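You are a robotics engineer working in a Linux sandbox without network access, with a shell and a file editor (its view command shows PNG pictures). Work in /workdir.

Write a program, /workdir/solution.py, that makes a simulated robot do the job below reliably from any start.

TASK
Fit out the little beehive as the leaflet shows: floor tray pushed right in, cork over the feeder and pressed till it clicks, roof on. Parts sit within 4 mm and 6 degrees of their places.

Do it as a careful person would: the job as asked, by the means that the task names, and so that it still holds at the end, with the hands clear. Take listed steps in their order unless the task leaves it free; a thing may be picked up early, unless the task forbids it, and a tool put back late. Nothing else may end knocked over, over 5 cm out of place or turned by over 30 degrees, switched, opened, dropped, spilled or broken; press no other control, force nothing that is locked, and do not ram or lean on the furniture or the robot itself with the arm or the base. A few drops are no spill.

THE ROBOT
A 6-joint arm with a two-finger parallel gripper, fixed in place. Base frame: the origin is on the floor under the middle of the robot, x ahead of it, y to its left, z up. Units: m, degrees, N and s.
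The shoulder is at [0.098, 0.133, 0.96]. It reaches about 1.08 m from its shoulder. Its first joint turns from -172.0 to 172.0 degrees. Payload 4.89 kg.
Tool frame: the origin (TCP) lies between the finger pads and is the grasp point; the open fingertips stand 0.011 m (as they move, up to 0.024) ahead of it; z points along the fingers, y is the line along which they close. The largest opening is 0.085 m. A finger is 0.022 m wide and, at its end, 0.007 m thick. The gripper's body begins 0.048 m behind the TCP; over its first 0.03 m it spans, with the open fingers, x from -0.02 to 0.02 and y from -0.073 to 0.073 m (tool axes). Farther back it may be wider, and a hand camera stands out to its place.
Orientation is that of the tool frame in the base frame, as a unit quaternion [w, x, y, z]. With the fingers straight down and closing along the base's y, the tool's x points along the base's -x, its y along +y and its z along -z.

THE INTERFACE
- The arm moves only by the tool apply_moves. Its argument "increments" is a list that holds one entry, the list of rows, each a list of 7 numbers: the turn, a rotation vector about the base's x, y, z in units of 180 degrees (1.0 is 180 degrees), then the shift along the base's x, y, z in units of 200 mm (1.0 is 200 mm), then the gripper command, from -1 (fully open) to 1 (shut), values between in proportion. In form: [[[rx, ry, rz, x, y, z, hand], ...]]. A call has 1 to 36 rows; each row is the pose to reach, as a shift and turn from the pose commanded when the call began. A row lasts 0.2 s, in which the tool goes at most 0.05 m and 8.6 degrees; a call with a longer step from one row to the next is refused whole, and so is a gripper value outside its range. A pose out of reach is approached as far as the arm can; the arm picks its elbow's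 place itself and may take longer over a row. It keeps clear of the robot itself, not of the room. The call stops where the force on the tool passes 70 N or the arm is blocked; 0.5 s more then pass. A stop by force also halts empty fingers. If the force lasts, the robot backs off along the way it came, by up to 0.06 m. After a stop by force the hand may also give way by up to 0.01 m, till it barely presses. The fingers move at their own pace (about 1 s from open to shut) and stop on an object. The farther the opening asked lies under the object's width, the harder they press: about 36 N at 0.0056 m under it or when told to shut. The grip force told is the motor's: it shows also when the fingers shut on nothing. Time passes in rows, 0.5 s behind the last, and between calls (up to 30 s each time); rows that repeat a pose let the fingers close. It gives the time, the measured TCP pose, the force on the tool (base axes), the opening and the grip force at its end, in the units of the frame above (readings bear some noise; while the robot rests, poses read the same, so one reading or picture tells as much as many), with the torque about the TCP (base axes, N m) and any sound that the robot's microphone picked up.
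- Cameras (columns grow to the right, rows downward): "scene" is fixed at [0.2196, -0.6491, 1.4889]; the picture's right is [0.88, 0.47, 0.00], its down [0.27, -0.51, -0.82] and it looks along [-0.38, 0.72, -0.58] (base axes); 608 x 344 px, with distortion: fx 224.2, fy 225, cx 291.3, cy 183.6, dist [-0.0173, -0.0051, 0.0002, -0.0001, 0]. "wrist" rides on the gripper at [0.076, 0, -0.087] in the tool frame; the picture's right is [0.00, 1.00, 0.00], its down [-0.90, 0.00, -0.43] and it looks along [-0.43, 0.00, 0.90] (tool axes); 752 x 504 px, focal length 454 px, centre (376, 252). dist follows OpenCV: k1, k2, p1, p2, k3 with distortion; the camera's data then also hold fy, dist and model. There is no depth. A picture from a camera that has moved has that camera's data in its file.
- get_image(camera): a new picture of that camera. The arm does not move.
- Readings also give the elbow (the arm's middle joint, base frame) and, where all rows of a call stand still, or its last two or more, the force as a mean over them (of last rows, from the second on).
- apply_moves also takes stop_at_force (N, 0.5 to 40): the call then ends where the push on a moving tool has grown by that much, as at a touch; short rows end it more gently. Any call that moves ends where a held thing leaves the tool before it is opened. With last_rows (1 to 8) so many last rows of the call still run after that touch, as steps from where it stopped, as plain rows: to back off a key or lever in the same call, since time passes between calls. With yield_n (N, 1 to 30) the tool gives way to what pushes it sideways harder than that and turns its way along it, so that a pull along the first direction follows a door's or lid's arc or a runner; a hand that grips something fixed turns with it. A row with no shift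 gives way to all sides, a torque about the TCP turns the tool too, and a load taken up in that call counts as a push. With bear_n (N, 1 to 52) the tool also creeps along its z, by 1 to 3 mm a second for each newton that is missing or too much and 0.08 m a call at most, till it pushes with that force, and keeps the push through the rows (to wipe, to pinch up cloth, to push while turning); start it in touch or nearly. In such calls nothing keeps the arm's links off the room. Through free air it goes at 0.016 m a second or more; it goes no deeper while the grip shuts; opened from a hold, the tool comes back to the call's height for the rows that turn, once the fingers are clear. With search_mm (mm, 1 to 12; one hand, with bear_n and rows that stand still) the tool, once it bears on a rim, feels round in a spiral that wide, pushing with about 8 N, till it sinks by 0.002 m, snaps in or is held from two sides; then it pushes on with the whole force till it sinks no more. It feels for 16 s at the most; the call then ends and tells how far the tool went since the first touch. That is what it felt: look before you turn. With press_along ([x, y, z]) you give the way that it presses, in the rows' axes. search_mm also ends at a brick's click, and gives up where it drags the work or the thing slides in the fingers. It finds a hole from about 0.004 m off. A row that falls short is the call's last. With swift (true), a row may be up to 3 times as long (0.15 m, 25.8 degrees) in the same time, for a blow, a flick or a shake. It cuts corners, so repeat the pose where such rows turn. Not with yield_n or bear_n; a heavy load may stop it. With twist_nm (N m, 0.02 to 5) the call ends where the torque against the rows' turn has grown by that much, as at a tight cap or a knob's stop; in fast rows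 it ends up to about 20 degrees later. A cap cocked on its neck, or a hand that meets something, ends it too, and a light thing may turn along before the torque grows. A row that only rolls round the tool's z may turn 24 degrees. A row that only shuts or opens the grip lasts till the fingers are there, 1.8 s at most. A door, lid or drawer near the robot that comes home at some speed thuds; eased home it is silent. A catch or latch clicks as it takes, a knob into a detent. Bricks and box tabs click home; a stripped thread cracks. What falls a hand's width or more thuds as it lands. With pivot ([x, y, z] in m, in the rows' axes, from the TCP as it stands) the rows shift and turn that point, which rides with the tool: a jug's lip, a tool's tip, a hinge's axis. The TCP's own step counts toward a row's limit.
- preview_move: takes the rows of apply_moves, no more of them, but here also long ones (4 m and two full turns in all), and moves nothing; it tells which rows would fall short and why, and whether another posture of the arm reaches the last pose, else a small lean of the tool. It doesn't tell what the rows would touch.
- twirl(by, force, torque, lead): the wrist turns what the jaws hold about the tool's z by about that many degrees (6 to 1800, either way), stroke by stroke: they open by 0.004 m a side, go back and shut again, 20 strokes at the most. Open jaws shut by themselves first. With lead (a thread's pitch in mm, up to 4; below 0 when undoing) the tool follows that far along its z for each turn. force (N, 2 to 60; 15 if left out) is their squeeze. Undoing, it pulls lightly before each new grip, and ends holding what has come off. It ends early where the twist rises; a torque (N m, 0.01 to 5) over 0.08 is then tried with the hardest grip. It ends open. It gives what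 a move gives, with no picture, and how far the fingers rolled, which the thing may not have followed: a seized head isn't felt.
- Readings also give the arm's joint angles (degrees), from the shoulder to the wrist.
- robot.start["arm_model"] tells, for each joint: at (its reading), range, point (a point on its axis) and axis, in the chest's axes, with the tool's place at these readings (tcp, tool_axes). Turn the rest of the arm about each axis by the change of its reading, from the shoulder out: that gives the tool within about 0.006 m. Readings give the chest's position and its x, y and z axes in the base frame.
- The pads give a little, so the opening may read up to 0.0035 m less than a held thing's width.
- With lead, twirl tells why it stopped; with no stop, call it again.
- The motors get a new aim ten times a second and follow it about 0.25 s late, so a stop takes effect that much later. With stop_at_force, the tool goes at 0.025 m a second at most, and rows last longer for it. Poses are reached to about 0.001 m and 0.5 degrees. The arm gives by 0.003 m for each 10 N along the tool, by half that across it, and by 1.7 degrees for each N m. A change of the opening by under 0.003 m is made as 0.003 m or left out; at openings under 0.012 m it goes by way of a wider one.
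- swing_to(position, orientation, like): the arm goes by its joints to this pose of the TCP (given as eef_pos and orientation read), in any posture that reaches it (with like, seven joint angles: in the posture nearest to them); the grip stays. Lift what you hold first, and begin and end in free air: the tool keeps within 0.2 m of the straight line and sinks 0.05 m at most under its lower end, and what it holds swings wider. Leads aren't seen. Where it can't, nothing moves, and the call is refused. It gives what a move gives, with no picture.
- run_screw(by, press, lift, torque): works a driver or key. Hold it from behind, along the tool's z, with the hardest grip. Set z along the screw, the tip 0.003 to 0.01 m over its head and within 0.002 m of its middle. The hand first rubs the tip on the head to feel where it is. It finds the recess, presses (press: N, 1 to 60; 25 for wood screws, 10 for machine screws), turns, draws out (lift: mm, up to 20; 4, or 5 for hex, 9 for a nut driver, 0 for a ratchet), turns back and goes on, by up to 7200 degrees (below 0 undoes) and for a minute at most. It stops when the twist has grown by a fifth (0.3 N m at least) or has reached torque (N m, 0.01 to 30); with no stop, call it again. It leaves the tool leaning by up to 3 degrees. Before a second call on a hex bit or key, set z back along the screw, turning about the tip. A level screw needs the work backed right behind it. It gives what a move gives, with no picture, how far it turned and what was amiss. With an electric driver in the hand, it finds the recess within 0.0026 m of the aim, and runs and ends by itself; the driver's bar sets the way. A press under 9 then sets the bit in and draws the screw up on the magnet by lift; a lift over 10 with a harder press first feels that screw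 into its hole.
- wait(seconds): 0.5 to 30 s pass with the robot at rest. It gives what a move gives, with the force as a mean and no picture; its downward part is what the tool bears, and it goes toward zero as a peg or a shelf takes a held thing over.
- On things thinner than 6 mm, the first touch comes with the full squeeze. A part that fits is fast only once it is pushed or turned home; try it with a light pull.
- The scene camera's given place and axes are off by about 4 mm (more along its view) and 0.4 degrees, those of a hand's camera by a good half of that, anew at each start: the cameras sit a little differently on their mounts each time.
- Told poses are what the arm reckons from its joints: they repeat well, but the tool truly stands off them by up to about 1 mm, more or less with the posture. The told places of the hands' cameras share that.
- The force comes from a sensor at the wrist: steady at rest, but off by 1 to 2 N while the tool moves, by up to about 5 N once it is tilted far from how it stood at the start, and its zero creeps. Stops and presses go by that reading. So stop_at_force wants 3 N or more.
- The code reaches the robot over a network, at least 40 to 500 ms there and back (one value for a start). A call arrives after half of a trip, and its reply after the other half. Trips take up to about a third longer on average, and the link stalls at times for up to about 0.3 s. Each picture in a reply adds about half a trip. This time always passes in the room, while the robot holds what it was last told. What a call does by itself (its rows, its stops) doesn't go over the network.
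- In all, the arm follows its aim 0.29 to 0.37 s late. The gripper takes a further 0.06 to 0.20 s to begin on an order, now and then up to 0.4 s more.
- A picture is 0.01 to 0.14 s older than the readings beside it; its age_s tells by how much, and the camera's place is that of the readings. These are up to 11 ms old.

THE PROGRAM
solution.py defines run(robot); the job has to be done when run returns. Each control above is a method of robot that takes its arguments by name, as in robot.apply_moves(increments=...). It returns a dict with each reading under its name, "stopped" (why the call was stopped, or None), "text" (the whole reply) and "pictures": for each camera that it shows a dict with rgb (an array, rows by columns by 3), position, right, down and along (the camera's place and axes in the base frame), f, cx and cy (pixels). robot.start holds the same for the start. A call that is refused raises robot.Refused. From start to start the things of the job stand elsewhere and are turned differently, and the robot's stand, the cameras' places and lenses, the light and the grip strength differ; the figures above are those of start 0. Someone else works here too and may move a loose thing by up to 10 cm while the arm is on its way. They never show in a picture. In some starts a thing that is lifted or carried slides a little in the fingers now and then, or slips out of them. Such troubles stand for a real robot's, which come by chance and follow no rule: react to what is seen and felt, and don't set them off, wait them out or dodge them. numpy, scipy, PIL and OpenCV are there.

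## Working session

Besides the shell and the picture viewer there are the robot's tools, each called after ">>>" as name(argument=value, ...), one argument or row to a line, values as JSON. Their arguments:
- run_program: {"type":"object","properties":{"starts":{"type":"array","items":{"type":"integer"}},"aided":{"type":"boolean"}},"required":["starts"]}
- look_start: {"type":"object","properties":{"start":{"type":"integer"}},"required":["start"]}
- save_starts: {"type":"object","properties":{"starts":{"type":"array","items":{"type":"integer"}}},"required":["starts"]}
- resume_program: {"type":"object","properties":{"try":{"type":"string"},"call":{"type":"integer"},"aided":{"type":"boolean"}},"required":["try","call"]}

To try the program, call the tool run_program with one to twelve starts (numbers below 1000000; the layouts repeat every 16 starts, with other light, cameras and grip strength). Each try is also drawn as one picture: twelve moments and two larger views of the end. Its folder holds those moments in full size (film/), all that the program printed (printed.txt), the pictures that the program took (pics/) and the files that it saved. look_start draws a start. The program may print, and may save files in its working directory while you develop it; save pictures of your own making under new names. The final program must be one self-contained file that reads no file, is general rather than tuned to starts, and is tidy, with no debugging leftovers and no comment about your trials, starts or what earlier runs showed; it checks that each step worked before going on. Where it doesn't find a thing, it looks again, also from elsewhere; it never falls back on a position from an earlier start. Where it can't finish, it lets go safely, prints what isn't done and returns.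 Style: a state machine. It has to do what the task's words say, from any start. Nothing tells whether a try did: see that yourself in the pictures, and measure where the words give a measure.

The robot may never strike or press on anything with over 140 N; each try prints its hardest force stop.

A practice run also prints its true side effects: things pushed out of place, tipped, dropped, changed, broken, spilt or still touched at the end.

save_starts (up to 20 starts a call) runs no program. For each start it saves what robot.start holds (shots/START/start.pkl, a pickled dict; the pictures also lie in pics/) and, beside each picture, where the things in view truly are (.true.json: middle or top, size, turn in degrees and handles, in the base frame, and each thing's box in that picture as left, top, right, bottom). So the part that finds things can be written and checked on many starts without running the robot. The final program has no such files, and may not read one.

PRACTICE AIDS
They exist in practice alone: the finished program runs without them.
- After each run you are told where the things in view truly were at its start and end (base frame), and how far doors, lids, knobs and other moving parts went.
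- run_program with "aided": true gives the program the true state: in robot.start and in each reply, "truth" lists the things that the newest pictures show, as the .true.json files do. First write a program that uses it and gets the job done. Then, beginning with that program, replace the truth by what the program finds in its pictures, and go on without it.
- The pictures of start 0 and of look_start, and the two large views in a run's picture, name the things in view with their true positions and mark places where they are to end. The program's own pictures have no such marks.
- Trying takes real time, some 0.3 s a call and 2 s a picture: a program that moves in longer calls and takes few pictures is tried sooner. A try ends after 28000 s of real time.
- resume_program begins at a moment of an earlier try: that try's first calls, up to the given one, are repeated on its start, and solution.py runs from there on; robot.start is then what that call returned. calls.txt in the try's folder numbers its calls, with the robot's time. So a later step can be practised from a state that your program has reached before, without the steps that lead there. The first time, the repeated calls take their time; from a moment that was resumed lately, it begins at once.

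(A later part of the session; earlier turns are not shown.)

```bash
cd /workdir && ls runs | tail -15 && wc -l dev/p*.py
```

```text
032_start86
032_start92
032_start93
033_start104
033_start105
033_start108
033_start109
033_start110
033_start76
033_start77
033_start93
033_start94
033_start95
033_start96
033_start99
   228 dev/p1_geom.py
   122 dev/p2_parts.py
   248 dev/p3_view.py
   177 dev/p4_arm.py
   156 dev/p5_find.py
   240 dev/p6_things.py
   277 dev/p7_scene.py
   413 dev/p8_skills.py
   431 dev/p9_job.py
    44 dev/planefit.py
  2336 total
```

```bash
cd /workdir && cat dev/ev.sh && dev/ev.sh 033_start96 | tail -60
```

```text
#!/bin/bash
# ev.sh RUN [FROM [TO]] : events only
for R in /workdir/runs/$1*; do echo "== $(basename $R)"; sed -n "/${2:-STATE}/,${3:+/$3/}${3:+p}$([ -z "$3" ] && echo '$p')" $R/log.txt | grep "DROP\|TROUBLE\|found\| lay \|drag\|grip \|lowered\|sits\|tray in\|reply\|near 0.[0-3]\|anyhow.* 0\.[0-4][0-9]* \[" | cut -c1-${W:-135}; done
== 033_start96
#28 v11 t79 grip hive 0.012 29.7 [-0.95  0.16  0.64]
#41 v15 t113 STATE put the floor tray in
#48 v17 t130 grip floor tray 0.0072 29.8 [-0.81  0.21  0.47]
#55 v19 t161 tray in [-0.4 0.8 0.2|-0.0 -0.2 0.3]
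#74 v24 t222 grip gate 0.0601 30.2 [-1.68  1.34  2.44]
#76 v25 t225 lay gate [520.0 448.0 743.6|69.0 0.0 0.0] [520.0 448.0 742.8|68.0 0.0 0.0]
#91 v29 t269 grip gate 0.0601 29.9 [-0.73 -0.2  -0.21]
#93 v30 t272 lay gate [379.0 446.4 740.0|-5.9 22.2 -148.6] [382.0 441.2 740.0|-29.6 110.4 -110.4]
#110 v34 t320 grip gate 0.01 29.8 [ 0.36 -1.32  0.52]
#120 v36 t348 lowered gate [0.4 -0.0 0.8|0.1 -0.1 -0.0]
#123 v37 t353 sits gate True [0.2 -0.3 0.0|0.5 -0.1 0.2]
#130 v39 t368 grip excluder 0.004 26.5 [-2.26  0.57  0.42]
#144 v41 t405 lowered excluder [0.4 -0.1 6.6|0.0 0.0 0.2]
#151 v43 t422 lowered excluder [-0.1 0.1 109.0|-0.1 0.2 -0.0]
#164 v44 t446 lowered excluder [-0.0 -0.3 108.5|-0.2 0.2 0.1]
#175 v45 t467 lowered excluder [0.7 1.2 108.3|-0.0 0.1 0.1]
#189 v46 t493 lowered excluder [-0.4 -0.6 109.1|0.2 -0.1 0.3]
#190 v46 t494 TROUBLE the excluder doesn't go in
#192 v46 t500    reply stopped in row 10: the held thing left the tool; the commanded pose is now the measured one [-0.7  0.3  0.1] {'h
#204 v51 t554 found excluder [851.5 352.1 740.5|-74.1 -32.5 -115.9]
#208 v53 t583 TROUBLE the excluder can't be taken
#213 v55 t596 TROUBLE the excluder can't be taken
#218 v57 t611 TROUBLE the excluder can't be taken
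#223 v59 t624 TROUBLE the excluder can't be taken
#228 v61 t638 TROUBLE the excluder can't be taken
#233 v63 t652 TROUBLE the excluder can't be taken
```

```bash
cd /workdir && sed -n '/^#12[3-9] /,/^#20[0-9] /p' runs/033_start96/log.txt | cut -c1-220 | head -120
```

```text
#123 v37 t353 refit hive [-0.1 -0.7 0.7|-0.0 -0.0 0.1] 0.6334 329
#123 v37 t353 refit gate [0.2 -0.3 0.0|0.5 -0.1 0.2] 0.7072 149
#123 v37 t353 sits gate True [0.2 -0.3 0.0|0.5 -0.1 0.2]
#123 v37 t353 STATE put the excluder in
#123 v37 t353 grasp excluder [0.0 7.0 119.4|127.3 -127.3 0.0] 0 [-0.   -0.    0.09]
#126 v38 t360 refit rack [-0.5 -0.7 0.7|-0.3 0.0 -0.0] 0.6229 105
#126 v38 t360 refit excluder [2.4 -0.1 -1.2|-0.0 -0.1 0.1] 0.8273 223
#127 v38 t363 settle 0 [0.252 0.086 0.022]
#128 v39 t363 near 0.6703 219
#130 v39 t368 grip excluder 0.004 26.5 [-2.26  0.57  0.42]
#130 v39 t368 draw out [0.0 0.0 40.0|0.0 0.0 0.0]
#132 v40 t372 hold excluder 0.9366 168 [-0.3 0.9 -0.7|-0.9 0.1 0.0]
#132 v40 t372 sight 253.6
#134 v41 t379 hold excluder 0.6426 170 [0.3 1.4 -0.8|-1.0 -0.0 -0.0]
#134 v41 t379 refit hive [0.2 -0.4 -0.3|0.0 0.0 -0.4] 0.7859 520
#142 v41 t394 settle 7 [0.212 0.214 0.271]
#144 v41 t405 lowered excluder [0.4 -0.1 6.6|0.0 0.0 0.2]
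#145 v41 t408 sight 254.9
#147 v42 t411 hold excluder 0.2664 170 [0.1 0.2 0.0|-0.8 0.0 0.7]
#147 v42 t411 slid excluder 0.5823 166 [0.9 1.2 10.8|-0.9 -0.5 -0.0]
#147 v42 t411 slid excluder 0.9168 111 [-1.0 1.3 16.6|-1.8 -6.7 0.3]
#147 v42 t411 STATE put the excluder in
#147 v42 t411 sight 254.9
#149 v43 t415 hold excluder 0.9062 111 [-0.6 0.1 0.2|0.2 -0.0 0.0]
#149 v43 t415 refit hive [0.2 0.4 -0.1|-0.0 0.0 0.0] 0.7874 503
#150 v43 t418 settle 0 [0.31  0.052 0.43 ]
#151 v43 t422 lowered excluder [-0.1 0.1 109.0|-0.1 0.2 -0.0]
#152 v43 t423 sight 254.9
#154 v44 t426 hold excluder 0.9068 111 [-0.7 0.1 0.0|0.1 -0.1 -0.1]
#154 v44 t426 refit hive [0.1 0.2 0.3|0.0 0.0 0.0] 0.7726 504
#163 v44 t442 settle 8 [0.279 0.421 0.214]
#164 v44 t446 lowered excluder [-0.0 -0.3 108.5|-0.2 0.2 0.1]
#165 v44 t448 sight 254.9
#167 v45 t450 hold excluder 0.91 111 [-1.0 0.2 0.1|0.2 -0.1 -0.0]
#167 v45 t450 refit hive [-0.1 0.0 -0.1|-0.0 -0.0 -0.0] 0.7774 499
#174 v45 t463 settle 6 [0.428 0.244 0.391]
#175 v45 t467 lowered excluder [0.7 1.2 108.3|-0.0 0.1 0.1]
#176 v45 t468 sight 254.9
#178 v46 t471 hold excluder 0.9076 111 [-0.6 0.2 0.2|0.2 -0.0 -0.2]
#178 v46 t471 refit hive [0.1 -0.2 -0.2|-0.0 0.0 -0.0] 0.7892 503
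#188 v46 t489 settle 9 [0.481 0.417 0.484]
#189 v46 t493 lowered excluder [-0.4 -0.6 109.1|0.2 -0.1 0.3]
#190 v46 t494 TROUBLE the excluder doesn't go in
#192 v46 t500    reply stopped in row 10: the held thing left the tool; the commanded pose is now the measured one [-0.7  0.3  0.1] {'heard': 'thud'}
#192 v46 t500 STATE put the excluder in
#202 v50 t528 refit hive [-0.2 -0.2 0.3|0.0 -0.0 0.0] 0.7128 1618
```

```bash
cd /workdir && cat dev/p9_job.py
```

```text
# ---------------------------------------------------------------- the job

class Fitting:
    """How a part goes down into the hive (mm).

    Its seat, where it comes from, the heights over the seat at which it may catch, the points of it that have to be
    in line and how closely, how far over the seat it is let go where the fingers can't follow it down, how much
    higher it may be let go if it stops there twice, how widely to try round the seat if it catches, and how far
    toward the camera it is first held so that it shows against a plain ground.
    """

    def __init__(self, seat, above, catches, points, tolerance, gap=0.0, slack=0.0, leeway=1.0, aside=0.0):
        self.seat, self.above, self.catches, self.aside = seat, at_mm(*above), catches, aside * MM
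        self.points, self.tolerance = np.array(points) * MM, tolerance * MM
        self.gap, self.slack, self.nudges = gap, slack, NUDGES * leeway

    def stations(self, seat):
        return [self.above @ seat, at_mm(0, 0, self.catches[0] + 5) @ seat, at_mm(0, 0, self.gap) @ seat]

    def stages(self):
        """Heights for the way down, close together where the part could catch; a long way is cut before a late catch."""
        tops = [c + 5.0 for c, before in zip(self.catches, (np.inf, *self.catches)) if before - c > 40]
        for top, end in zip(tops, tops[1:] + [self.gap or -3.5]):
            heights = [top]
            while heights[-1] > end:
                step = 1.2 if any(-2 < heights[-1] - c < 6 for c in (*self.catches, 0)) else 4
                heights.append(max(heights[-1] - step, end))
            yield heights + [end]


NUDGES = np.array([(0, 0), (0, 0)] + [s * np.array(n) for n in ((0.5, 0.9), (0.9, -0.5), (0.4, -1.7), (1.7, 0.4), (1.3, 1.3), (1.3, -1.3))
                                      for s in (1, -1)])
FITTINGS = {
    "gate": Fitting(at_mm(ENTRANCE, -68.3, FLOOR) @ turn(X, 0.8), (0, -14, 48), (40,), [(-30, 0, 0), (30, 0, 0)], 0.35, slack=10),
    "excluder": Fitting(at_mm(GROOVE, 0, FLOOR), (0, 0, 132), (120, 113.5, 103), [(0, -55, 0), (0, 55, 0)], 0.35,
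                        slack=16, aside=45),
    "feeder": Fitting(at_mm(FEEDER_BAY, 0, FLOOR), (0, 0, 132), (120, 113.5, 103), [(0, -55, 0), (0, 55, 0)], 0.5, slack=12),
    **{f"frame {i + 1}": Fitting(at_mm(x, 0, LEDGE - 92), (0, 0, 121), (109, 17, 10.5, 6), [(0, -61, 92), (0, 61, 92)], 0.4, gap=4.5)
       for i, x in enumerate(FRAME_SLOTS[::-1])},
    "crown board": Fitting(at_mm(0, 0, BOARD_REST), (0, 0, 20), (6,), [(-115, 0, 0), (115, 0, 0)], 0.45),
    "cork": Fitting(at_mm(FEED_HOLE, 0, BOARD_REST), (0, 0, 25), (6,), [(0, 0, 0)], 0.4),
    "roof": Fitting(at_mm(0, 0, 129), (0, 0, 45), (17,), [(-120, 0, 0), (120, 0, 0)], 0.55, leeway=(3, 2))}
TRAY_HOME, TRAY_LET_GO, TRAY_OUTSIDE = at_mm(-23.5, 0, 8), at_mm(-93, 0, 10), at_mm(-239, 0, 10.5)
TRAY_WAY = [at_mm(-245, 0, 120), at_mm(-245, 0, 10.5), TRAY_LET_GO]
TRAY_NUDGES = [(0, 0), (0, -2.2), (0, 2.5), (1, -1), (-1, 1)]


class Job(Hand):
    """The leaflet's steps. Each state's method tells whether its step is done, and is entered anew until it is."""

    def __init__(self, robot):
        super().__init__(robot)
        self.things, self.done = self.scene.things, set()
        self.hive, self.tray, self.gate, self.cork = (self.things[name] for name in ("hive", "floor tray", "gate", "cork"))

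    def survey(self):
        scene, mount, views = self.scene, self.arm.mount, []
        for stations in (SURVEY, SECOND_SURVEY):
            views += self.sweep(stations)
            if scene.hue is None:
                scene.hue = table_hue(views)
                line_up(mount, views)
                calibrate(mount, views, [])
            for thing in self.things.values():
                if thing.name == "rack":
                    large = [t for t in self.things.values() if t.pose is not None and t.shape.radius > 0.08 and t.holder is None]
                    for t, T in zip(large, calibrate(mount, views, [t.body for t in large])):
                        scene.place(t, T)
                if thing.pose is None and thing.holder is None and (T := scene.seek(thing, views)) is not None:
                    scene.place(thing, T)
            missing = [t.name for t in self.things.values() if t.pose is None and t.grasps]
            if not missing:
                scene.table = TableMap(views, scene.hue, scene.bodies())
                return True
        raise Trouble(f"not to be seen: {', '.join(missing)}")

    # the hive's place

    def fits(self, thing, grasp, stations, H, but=(), spare=0.0):
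        """Whether the thing, held so, can go through these poses in the frame H of the hive."""
        way = [T @ grasp.pose for a, b in zip(stations, stations[1:]) for T in straight(H @ a, H @ b, 0.02)]
        if not self.arm.kinematics.reaches(way + [way[-1] @ shift(z=-0.04)]):
            return False
        seated = [t for t in self.scene.contents(self.hive) if t is not thing]
        outside = self.scene.bodies(thing, self.hive, *seated, *but)
        inside = [(HIVE, H)] + [(t.shape, H @ t.seat) for t in seated]
        load = move(inv(grasp.pose), thing.shape.cage)
        return bool((self.scene.room(way, grasp.loosened, outside, load) > SNUG + (spare, spare, spare / 2)).all()
                    and (self.scene.room(way, grasp.loosened, inside) > SNUG).all())

    def pushes(self, H, spare=0.0):
        """Tool poses, in the tray's frame, with which the shut fingers can push it home."""
        bodies = self.scene.bodies(self.tray, self.hive) + [(HIVE, H)]
        for lean, roll in itertools.product((50, 42, 58), (180, 90, -90, 0)):
            ahead = 11 * np.cos(np.radians(lean)) if roll in (0, 180) else 7 * np.cos(np.radians(lean))
            P = at_mm(-105 - ahead, 0, 9) @ pointing(0, lean, roll) @ shift(z=-tip_ahead(0))
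            way = straight(H @ at_mm(-12, 0, 0) @ TRAY_LET_GO @ P @ shift(z=-0.04), H @ TRAY_LET_GO @ P)
            if (self.scene.room(way + straight(way[-1], H @ TRAY_HOME @ P), 0.0, bodies) > SNUG + (0, spare, 0)).all():
                yield P

    def suits(self, H, spare):
        """Whether the hive, standing at H, leaves room for the roof and the gate, and for the tray if that isn't in."""
        tray, gate, fitting, ease = self.tray, self.gate, FITTINGS["gate"], 0.15 if spare else 0.4
        return (self.scene.table.depth(move(H @ FITTINGS["roof"].seat, ROOF.cage)).min() > spare / 2 - MM
                and (tray.holder is self.hive
                     or any(self.fits(tray, g, TRAY_WAY, H, spare=spare) for g in tray.grasps if g.cost < ease)
                     and next(self.pushes(H, spare), None) is not None)
                and any(self.fits(gate, g, fitting.stations(fitting.seat), H, [tray], spare)
                        for g in gate.grasps if g.cost < ease and g.pose[2, 0] < 0))

    def place_for_hive(self):
        """The nearest pose for the hive that suits, stands clear of the rest and leaves the low parts within reach."""
        hive, scene = self.hive, self.scene
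        x, y, yaw = *hive.pose[:2, 3], yaw_of(hive.pose)
        others = scene.bodies(hive, *scene.contents(hive))
        low = np.array([move(t.pose, t.grasps[0].pose[:3, 3]) for t in self.things.values()
                        if t.grasps and t.holder is None and t.shape.high[2] < 0.08]) * (1, 1, 0) + (0, 0, TABLE + 0.022)
        cells = scene.free_cells(0.02, others, 0.08)[0]
        places = np.array([(*cell[:2], yaw + angle) for cell in cells for angle in range(-180, 180, 15)]).reshape(-1, 3)
        reach = np.linalg.norm(places[:, :2] - self.arm.kinematics.shoulder[:2], axis=1)
        cost = np.hypot(places[:, 0] - x, places[:, 1] - y) / 0.1 + np.abs(places[:, 2] - yaw) / 120 + np.abs(reach - 0.65) / 0.15
        for H in planars(places[np.argsort(cost)]):
            if (scene.is_free(HIVE, H, others) and HIVE.depth(move(inv(H), low)).min() > 0.06 and self.suits(H, 0.012)
                    and self.choose(hive, hive.pose, hive.grasps, lambda g: self.can_leave(hive, g, H))):
                return H
        raise Trouble("there is no place for the hive")

    def make_room(self):
        """Stands the hive where its tray slot and its front are free, and measures it and the camera's mount there."""
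        hive = self.hive
        if not self.suits(hive.pose, 0.004):
            H = self.place_for_hive()
            note("hive to", H, hive.pose)
            if not self.pick(hive, hive.grasps, lambda g: self.can_leave(hive, g, H)):
                return False
            self.set_down(H)
            self.release(self.grasp.opening)
            self.scene.place(hive, H)
        views = self.views_of(hive, 0.3, 3)
        if not self.verify(hive, views):
            return False
        self.scene.place(hive, calibrate(self.arm.mount, views, [hive.body])[0])
        note("mount", self.arm.mount.error * np.r_[[1000] * 3, [57.3] * 3], hive.pose)
        return self.suits(hive.pose, 0.0)

    def tool_for(self, station):
        """The tool's pose with which the thing in the hand stands at this pose in the hive's frame."""
        return self.hive.pose @ station @ inv(self.hold)

    def offset(self, seat, T):
        """Where the pose T lies from a seat in the hive."""
        return inv(seat) @ inv(self.hive.pose) @ T

    def sight_of_hive(self, tool):
        """How many of the hive's edge points that show from here past the load fix its place, in the weaker direction."""
        k = self.view.seen_from(tool).visible(*self.hive.body, self.in_sight(tool, self.hive))
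        return np.sum(1 - np.abs(HIVE.tangents[k, :2]), 0).min()

    def peek(self, tool):
        """Measures the hive from a place beside this pose, where the load doesn't hide it."""
        bodies, best = self.scene.bodies(self.held), (25, None)
        for radius, rise in itertools.product((0.05, 0.09, 0.14, 0.2), (0.003, 0.04)):
            for T in (shift(x, y, rise) @ tool for x, y in circle(0, 0, radius, 12)):
                if self.scene.room([T], self.arm.opening, bodies, self.load()).min() > 0.01:
                    worth = min(self.sight_of_hive(T), 120) / (1 + 4 * radius + self.scene.hazard(T, self.load()) / 3)
                    best = max(best, (worth, T), key=lambda b: b[0])
        if best[1] is not None:
            self.travel(best[1])
            self.check_load()
            if not self.refit(self.hive, [self.view]):
                raise Trouble("the hive isn't where it was")

    def hover(self, station):
        """Brings what is held to a pose by the hive, and makes sure there of the hive; tells whether the grasp has held."""
        grasp, blind = self.grasp, self.sight_of_hive(self.tool_for(station)) < 45
        note("sight", self.sight_of_hive(self.tool_for(station)))
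        if blind and self.held is not self.tray:
            self.peek(self.tool_for(station))
        for _ in range(3):
            if self.grasp is grasp and np.dot(apart(self.arm.aim, self.tool_for(station)), (1, MM)) > 3 * MM:
                self.travel(self.tool_for(station))
            self.check_load()
            if self.grasp is not grasp:
                return False
            if not self.refit(self.hive, [self.view], sigmas=(0.5, 0.5, 0.3, 0.03, 0.03, 0.3) if blind else None) and not blind:
                raise Trouble("the hive isn't where it was")
            if np.dot(apart(self.arm.aim, self.tool_for(station)), (1, MM)) < 12 * MM:
                return True
        raise Trouble(f"the {self.held.name} can't be brought in line")

    # the floor tray

    def in_slot(self):
        """Whether the tray lies in its slot, however far; if so, it goes with the hive from now on."""
        off = self.offset(TRAY_HOME, self.tray.pose)
        inside = -0.195 < off[0, 3] < 0.005 and np.abs(off[1:3, 3]).max() < 7 * MM and apart(off, UPRIGHT)[1] < 6
        self.tray.holder, self.tray.seat = self.hive if inside else None, shift(min(off[0, 3], 0)) @ TRAY_HOME
        return inside

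    def insert_tray(self):
        tray, hive = self.tray, self.hive
        if self.held is None and self.in_slot():
            return True
        if self.held is None and not self.suits(hive.pose, 0.0):
            self.make_room()
        self.take(tray, lambda g: self.fits(tray, g, TRAY_WAY, hive.pose))
        for nudge in TRAY_NUDGES:
            aside = at_mm(0, *nudge)
            if not self.hover(TRAY_WAY[1]):
                return False
            outside = self.tool_for(aside @ TRAY_OUTSIDE)
            self.go([outside], speed=0.03)
            self.arm.settle(outside, move(self.hold, [(0.105, 0, 0), (-0.1, 0, 0)]), 0.7 * MM, (1, 1, 0.5))
            tray.haunts.append(hive.pose @ at_mm(0, 0, -2) @ TRAY_LET_GO)
            self.feel(self.tool_for(aside @ TRAY_LET_GO), 0.02)
            note("tray in", self.offset(TRAY_LET_GO, self.arm.tool @ self.hold))
            inside = self.offset(TRAY_LET_GO, self.arm.tool @ self.hold)[0, 3] > -4 * MM
            if inside and self.refit(hive, [self.look()]):
                self.release(self.grasp.loosened)
                tray.holder, tray.seat = hive, inv(hive.pose) @ tray.pose
                return True
            self.go([outside], speed=0.04)
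            if inside:
                raise Trouble("the hive isn't where it was")
            self.peek(outside)
        raise Trouble("the floor tray doesn't go into its slot")

    def push_tray(self):
        tray, hive = self.tray, self.hive
        P = next(self.pushes(hive.pose), None)
        if P is None:
            raise Trouble("there is no room to push the floor tray")
        start = at_mm(tray.seat[0, 3] / MM - 8, 0, 11) @ P
        self.travel(hive.pose @ start @ shift(z=-0.04))
        self.arm.open_to(0)
        if not self.verify(hive, [self.look()]):
            return False
        self.go([hive.pose @ start], speed=0.06)
        self.feel(hive.pose @ at_mm(3, 0, 3) @ TRAY_HOME @ P, 0.012)
        felt = self.offset(TRAY_HOME, self.arm.tool @ inv(P))[0, 3]
        back = shift(*(-0.012 * hive.pose[:3, 0])) @ self.arm.aim
        self.go([back, back @ shift(z=-0.07)], speed=0.06)
        self.arm.open_to(WIDEST)
        tray.seat = shift(min(felt, 0)) @ TRAY_HOME
        views = [self.look()]
        if not (self.refit(hive, views) and self.refit(tray, views, sigmas=(6, 1, 1, 0.3, 0.3, 0.5))):
            self.verify(hive, self.views_of(hive, 0.3, 2))
            self.verify(tray, self.views_of(tray, 0.3, 2))
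        note("tray home", felt, self.offset(TRAY_HOME, tray.pose))
        if not self.in_slot():
            self.done.discard("put the floor tray in")
        return tray.holder is hive and tray.seat[0, 3] > TRAY_HOME[0, 3] - 1.5 * MM

    # the parts that go in from above

    def insert_gate(self):
        if self.held is None and not self.suits(self.hive.pose, 0.0):
            self.make_room()
        return self.insert("gate")

    def insert(self, name):
        """Takes a part and sets it into the first free seat for its kind, unless it has come to lie in one."""
        thing, hive = self.things[name], self.hive
        base = self.things["crown board"].seat @ inv(FITTINGS["crown board"].seat) if thing is self.cork else UPRIGHT
        taken = [t.seat for t in self.scene.contents(hive) if t.shape is thing.shape and t is not thing]
        free = [f for n, f in FITTINGS.items() if self.things[n].shape is thing.shape and all(apart(f.seat, S)[0] > 0.01 for S in taken)]
        fitting = free[0]

        def seat_for(grasp):
            seats = sorted((base @ fitting.seat @ T for T in thing.turns), key=lambda S: self.effort(hive.pose @ S @ grasp.pose))
            return next((S for S in seats if self.fits(thing, grasp, fitting.stations(S), hive.pose)), None)

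        for seat in (base @ f.seat @ T for f in free for T in thing.turns):
            if self.held is None and np.all(np.less(apart(hive.pose @ seat, thing.pose), (4 * MM, 16))) and self.sits(thing, seat):
                return True
        self.take(thing, lambda g: seat_for(g) is not None)
        self.arm.clicked &= thing is not self.cork
        return self.lower(thing, fitting, seat_for(self.grasp))

    def effort(self, tool):
        """How far the joints have to turn to this pose."""
        now, then = self.arm.kinematics.joints([self.arm.aim, tool])
        return np.nan_to_num(np.abs(then - now).max(), nan=360)

    def descend(self, fitting, seat, nudge):
        """Lowers what is held toward its seat, measuring anew before each later stage; tells at what height (mm) it ends."""
        for stage, heights in enumerate(fitting.stages()):
            if stage:
                self.check_load()
                self.refit(self.hive, [self.view], sigmas=(2, 2, 1, 0.03, 0.03, 1))
            way = [self.tool_for(at_mm(*nudge, h) @ seat) for h in heights]
            if stage and np.any(np.greater(apart(self.arm.aim, way[0]), (12 * MM, 3))):
                break
            self.go(way[:1], speed=0.05)
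            self.arm.settle(way[0], move(self.hold, fitting.points), fitting.tolerance)
            stopped = self.arm.run(way[1:], stop_at_force=4)
            self.check_hold()
            if stopped:
                break
        note("lowered", self.held, self.offset(seat, self.arm.tool @ self.hold))
        return self.offset(seat, self.arm.tool @ self.hold)[2, 3] / MM

    def lower(self, thing, fitting, seat):
        """Sets the thing in the hand into its seat, trying round it if it catches, lets go and checks how it sits."""
        blocked, aside = 0, shift(*(fitting.aside * (seat @ self.grasp.pose)[:2, 0]))
        for tries, nudge in enumerate(fitting.nudges):
            if not self.hover(aside @ fitting.above @ seat):
                return False
            thing.haunts.append(self.hive.pose @ seat)
            height = self.descend(fitting, seat, nudge)
            if height < fitting.gap + 2.5 + fitting.slack * (tries > 0):
                self.release(self.grasp.loosened)
                return self.sits(thing, seat)
            self.go([shift(z=(fitting.catches[0] + 5 - height) * MM) @ self.arm.aim, self.tool_for(fitting.above @ seat)], speed=0.05)
            blocked += np.abs(np.subtract(fitting.catches, height)).min() > 3
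            if blocked == 4:
                break
        raise Trouble(f"the {thing.name} doesn't go in")

    def sits(self, thing, seat):
        """Whether the part is seen in its seat."""
        hive = self.hive
        thing.holder, thing.seat = hive, seat
        self.scene.place(hive, hive.pose)
        views = self.views_of(thing, 0.3) if thing.shape.radius > 0.1 else [self.look()]
        self.refit(hive, views)
        seen = self.refit(thing, views, sigmas=(1.5, 1.5, 1.5, 0.5, 0.5, 1))
        off = self.offset(seat, thing.pose)
        note("sits", thing, seen, off)
        if seen and np.abs(off[:2, 3]).max() < 3.5 * MM and -6 * MM < off[2, 3] < 3 * MM and (apart(off, UPRIGHT)[1] < 4.5 or thing is self.cork):
            thing.seat = inv(hive.pose) @ thing.pose if thing.shape in (BOARD, CORK) else seat
            return True
        thing.holder, thing.lost = None, not seen
        return False

    def press_cork(self):
        hive, cork = self.hive, self.cork
        top = shift(*cork.seat[:2, 3], BOARD_REST * MM + 18 * MM)
        P = min((top @ pointing(0, 0, roll) @ shift(z=-tip_ahead(0)) for roll in range(0, 360, 30)), key=lambda T: self.effort(hive.pose @ T))
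        self.travel(hive.pose @ at_mm(0, 0, 50) @ P)
        if not self.verify(hive, [self.look()]):
            return False
        self.arm.open_to(0)
        self.go([hive.pose @ at_mm(0, 0, 12) @ P], speed=0.05)
        for force in (22, 34):
            self.feel(hive.pose @ at_mm(0, 0, -16) @ P, 0.005, force)
            note("press", force, self.offset(P, self.arm.tool), self.arm.force)
            if self.arm.clicked:
                break
        self.go([hive.pose @ at_mm(0, 0, 80) @ P], speed=0.06)
        self.arm.open_to(WIDEST)
        self.verify(hive, self.views_of(hive, 0.3, 2))
        return self.arm.clicked

    def inspect(self):
        """Looks the hive over from three sides; what shows of its parts has to be in place."""
        hive, views = self.hive, self.views_of(self.hive, 0.3, 3)
        if not self.verify(hive, views):
            return False
        for name, step in (("floor tray", "push the floor tray home"), ("gate", "put the gate in"), ("roof", "put the roof on")):
            part = self.things[name]
            if self.refit(part, views, sigmas=(2, 2, 2, 1, 1, 1)):
                distance, angle = apart(hive.pose @ part.seat, part.pose)
                note("inspect", part, self.offset(part.seat, part.pose))
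                if distance > 4 * MM or angle > 6:
                    part.seat = inv(hive.pose) @ part.pose
                    self.done.discard(step)
                    return False
        return True

    # troubles

    def recover(self):
        """Brings the hand out of touch, and lets go of what it holds where that is safe."""
        rise = 0.01 if self.held is not None else 0.12
        self.arm.follow([self.scene.raised(self.arm.aim, min(self.arm.aim[2, 3] + rise, TABLE + 0.35))], speed=0.04)
        try:
            if self.held is not None:
                self.put_back()
        except Trouble:
            if self.held is not None:
                self.arm.follow([shift(z=-0.4) @ self.arm.aim], speed=0.02, stop_at_force=4)
                self.release(self.grasp.opening)

    def resume(self):
        """After a trouble, finds what was lost and makes sure of the hive before the step is taken again."""
        if self.scene.table is not None:
            for thing in self.things.values():
                if thing.lost:
                    self.find(thing)
            self.verify(self.hive, self.views_of(self.hive, 0.3, 2))

    def leave_off(self):
        """Takes the hand up out of the way."""
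        self.arm.follow([self.scene.raised(self.arm.aim, TABLE + 0.35)], speed=0.1)


STATES = {"look over the table": Job.survey,
          "make room round the hive": Job.make_room,
          "put the floor tray in": Job.insert_tray,
          "push the floor tray home": Job.push_tray,
          "put the gate in": Job.insert_gate,
          **{f"put the {name} in": functools.partial(Job.insert, name=name) for name in list(FITTINGS)[1:-1]},
          "press the cork till it clicks": Job.press_cork,
          "put the roof on": functools.partial(Job.insert, name="roof"),
          "check the hive": Job.inspect}
TRIES = 8


def run(robot):
    """Always enters the first state that isn't done; a state may find that an earlier one has to be done again."""
    job, tries, troubled = Job(robot), collections.Counter(), False
    while (left := [state for state in STATES if state not in job.done]) and tries[left[0]] < TRIES:
        state = left[0]
        tries[state] += 1
        note("STATE", state)
        try:
            if troubled:
                job.resume()
            troubled = False
            if STATES[state](job):
                job.done.add(state)
        except (Trouble, robot.Refused) as trouble:
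            print(f"While trying to {state}: {trouble}.")
            note("TROUBLE", trouble)
            troubled = True
            job.recover()
    job.leave_off()
    print(f"Not done: {'; '.join(left)}." if left else "The hive is fitted out.")
```

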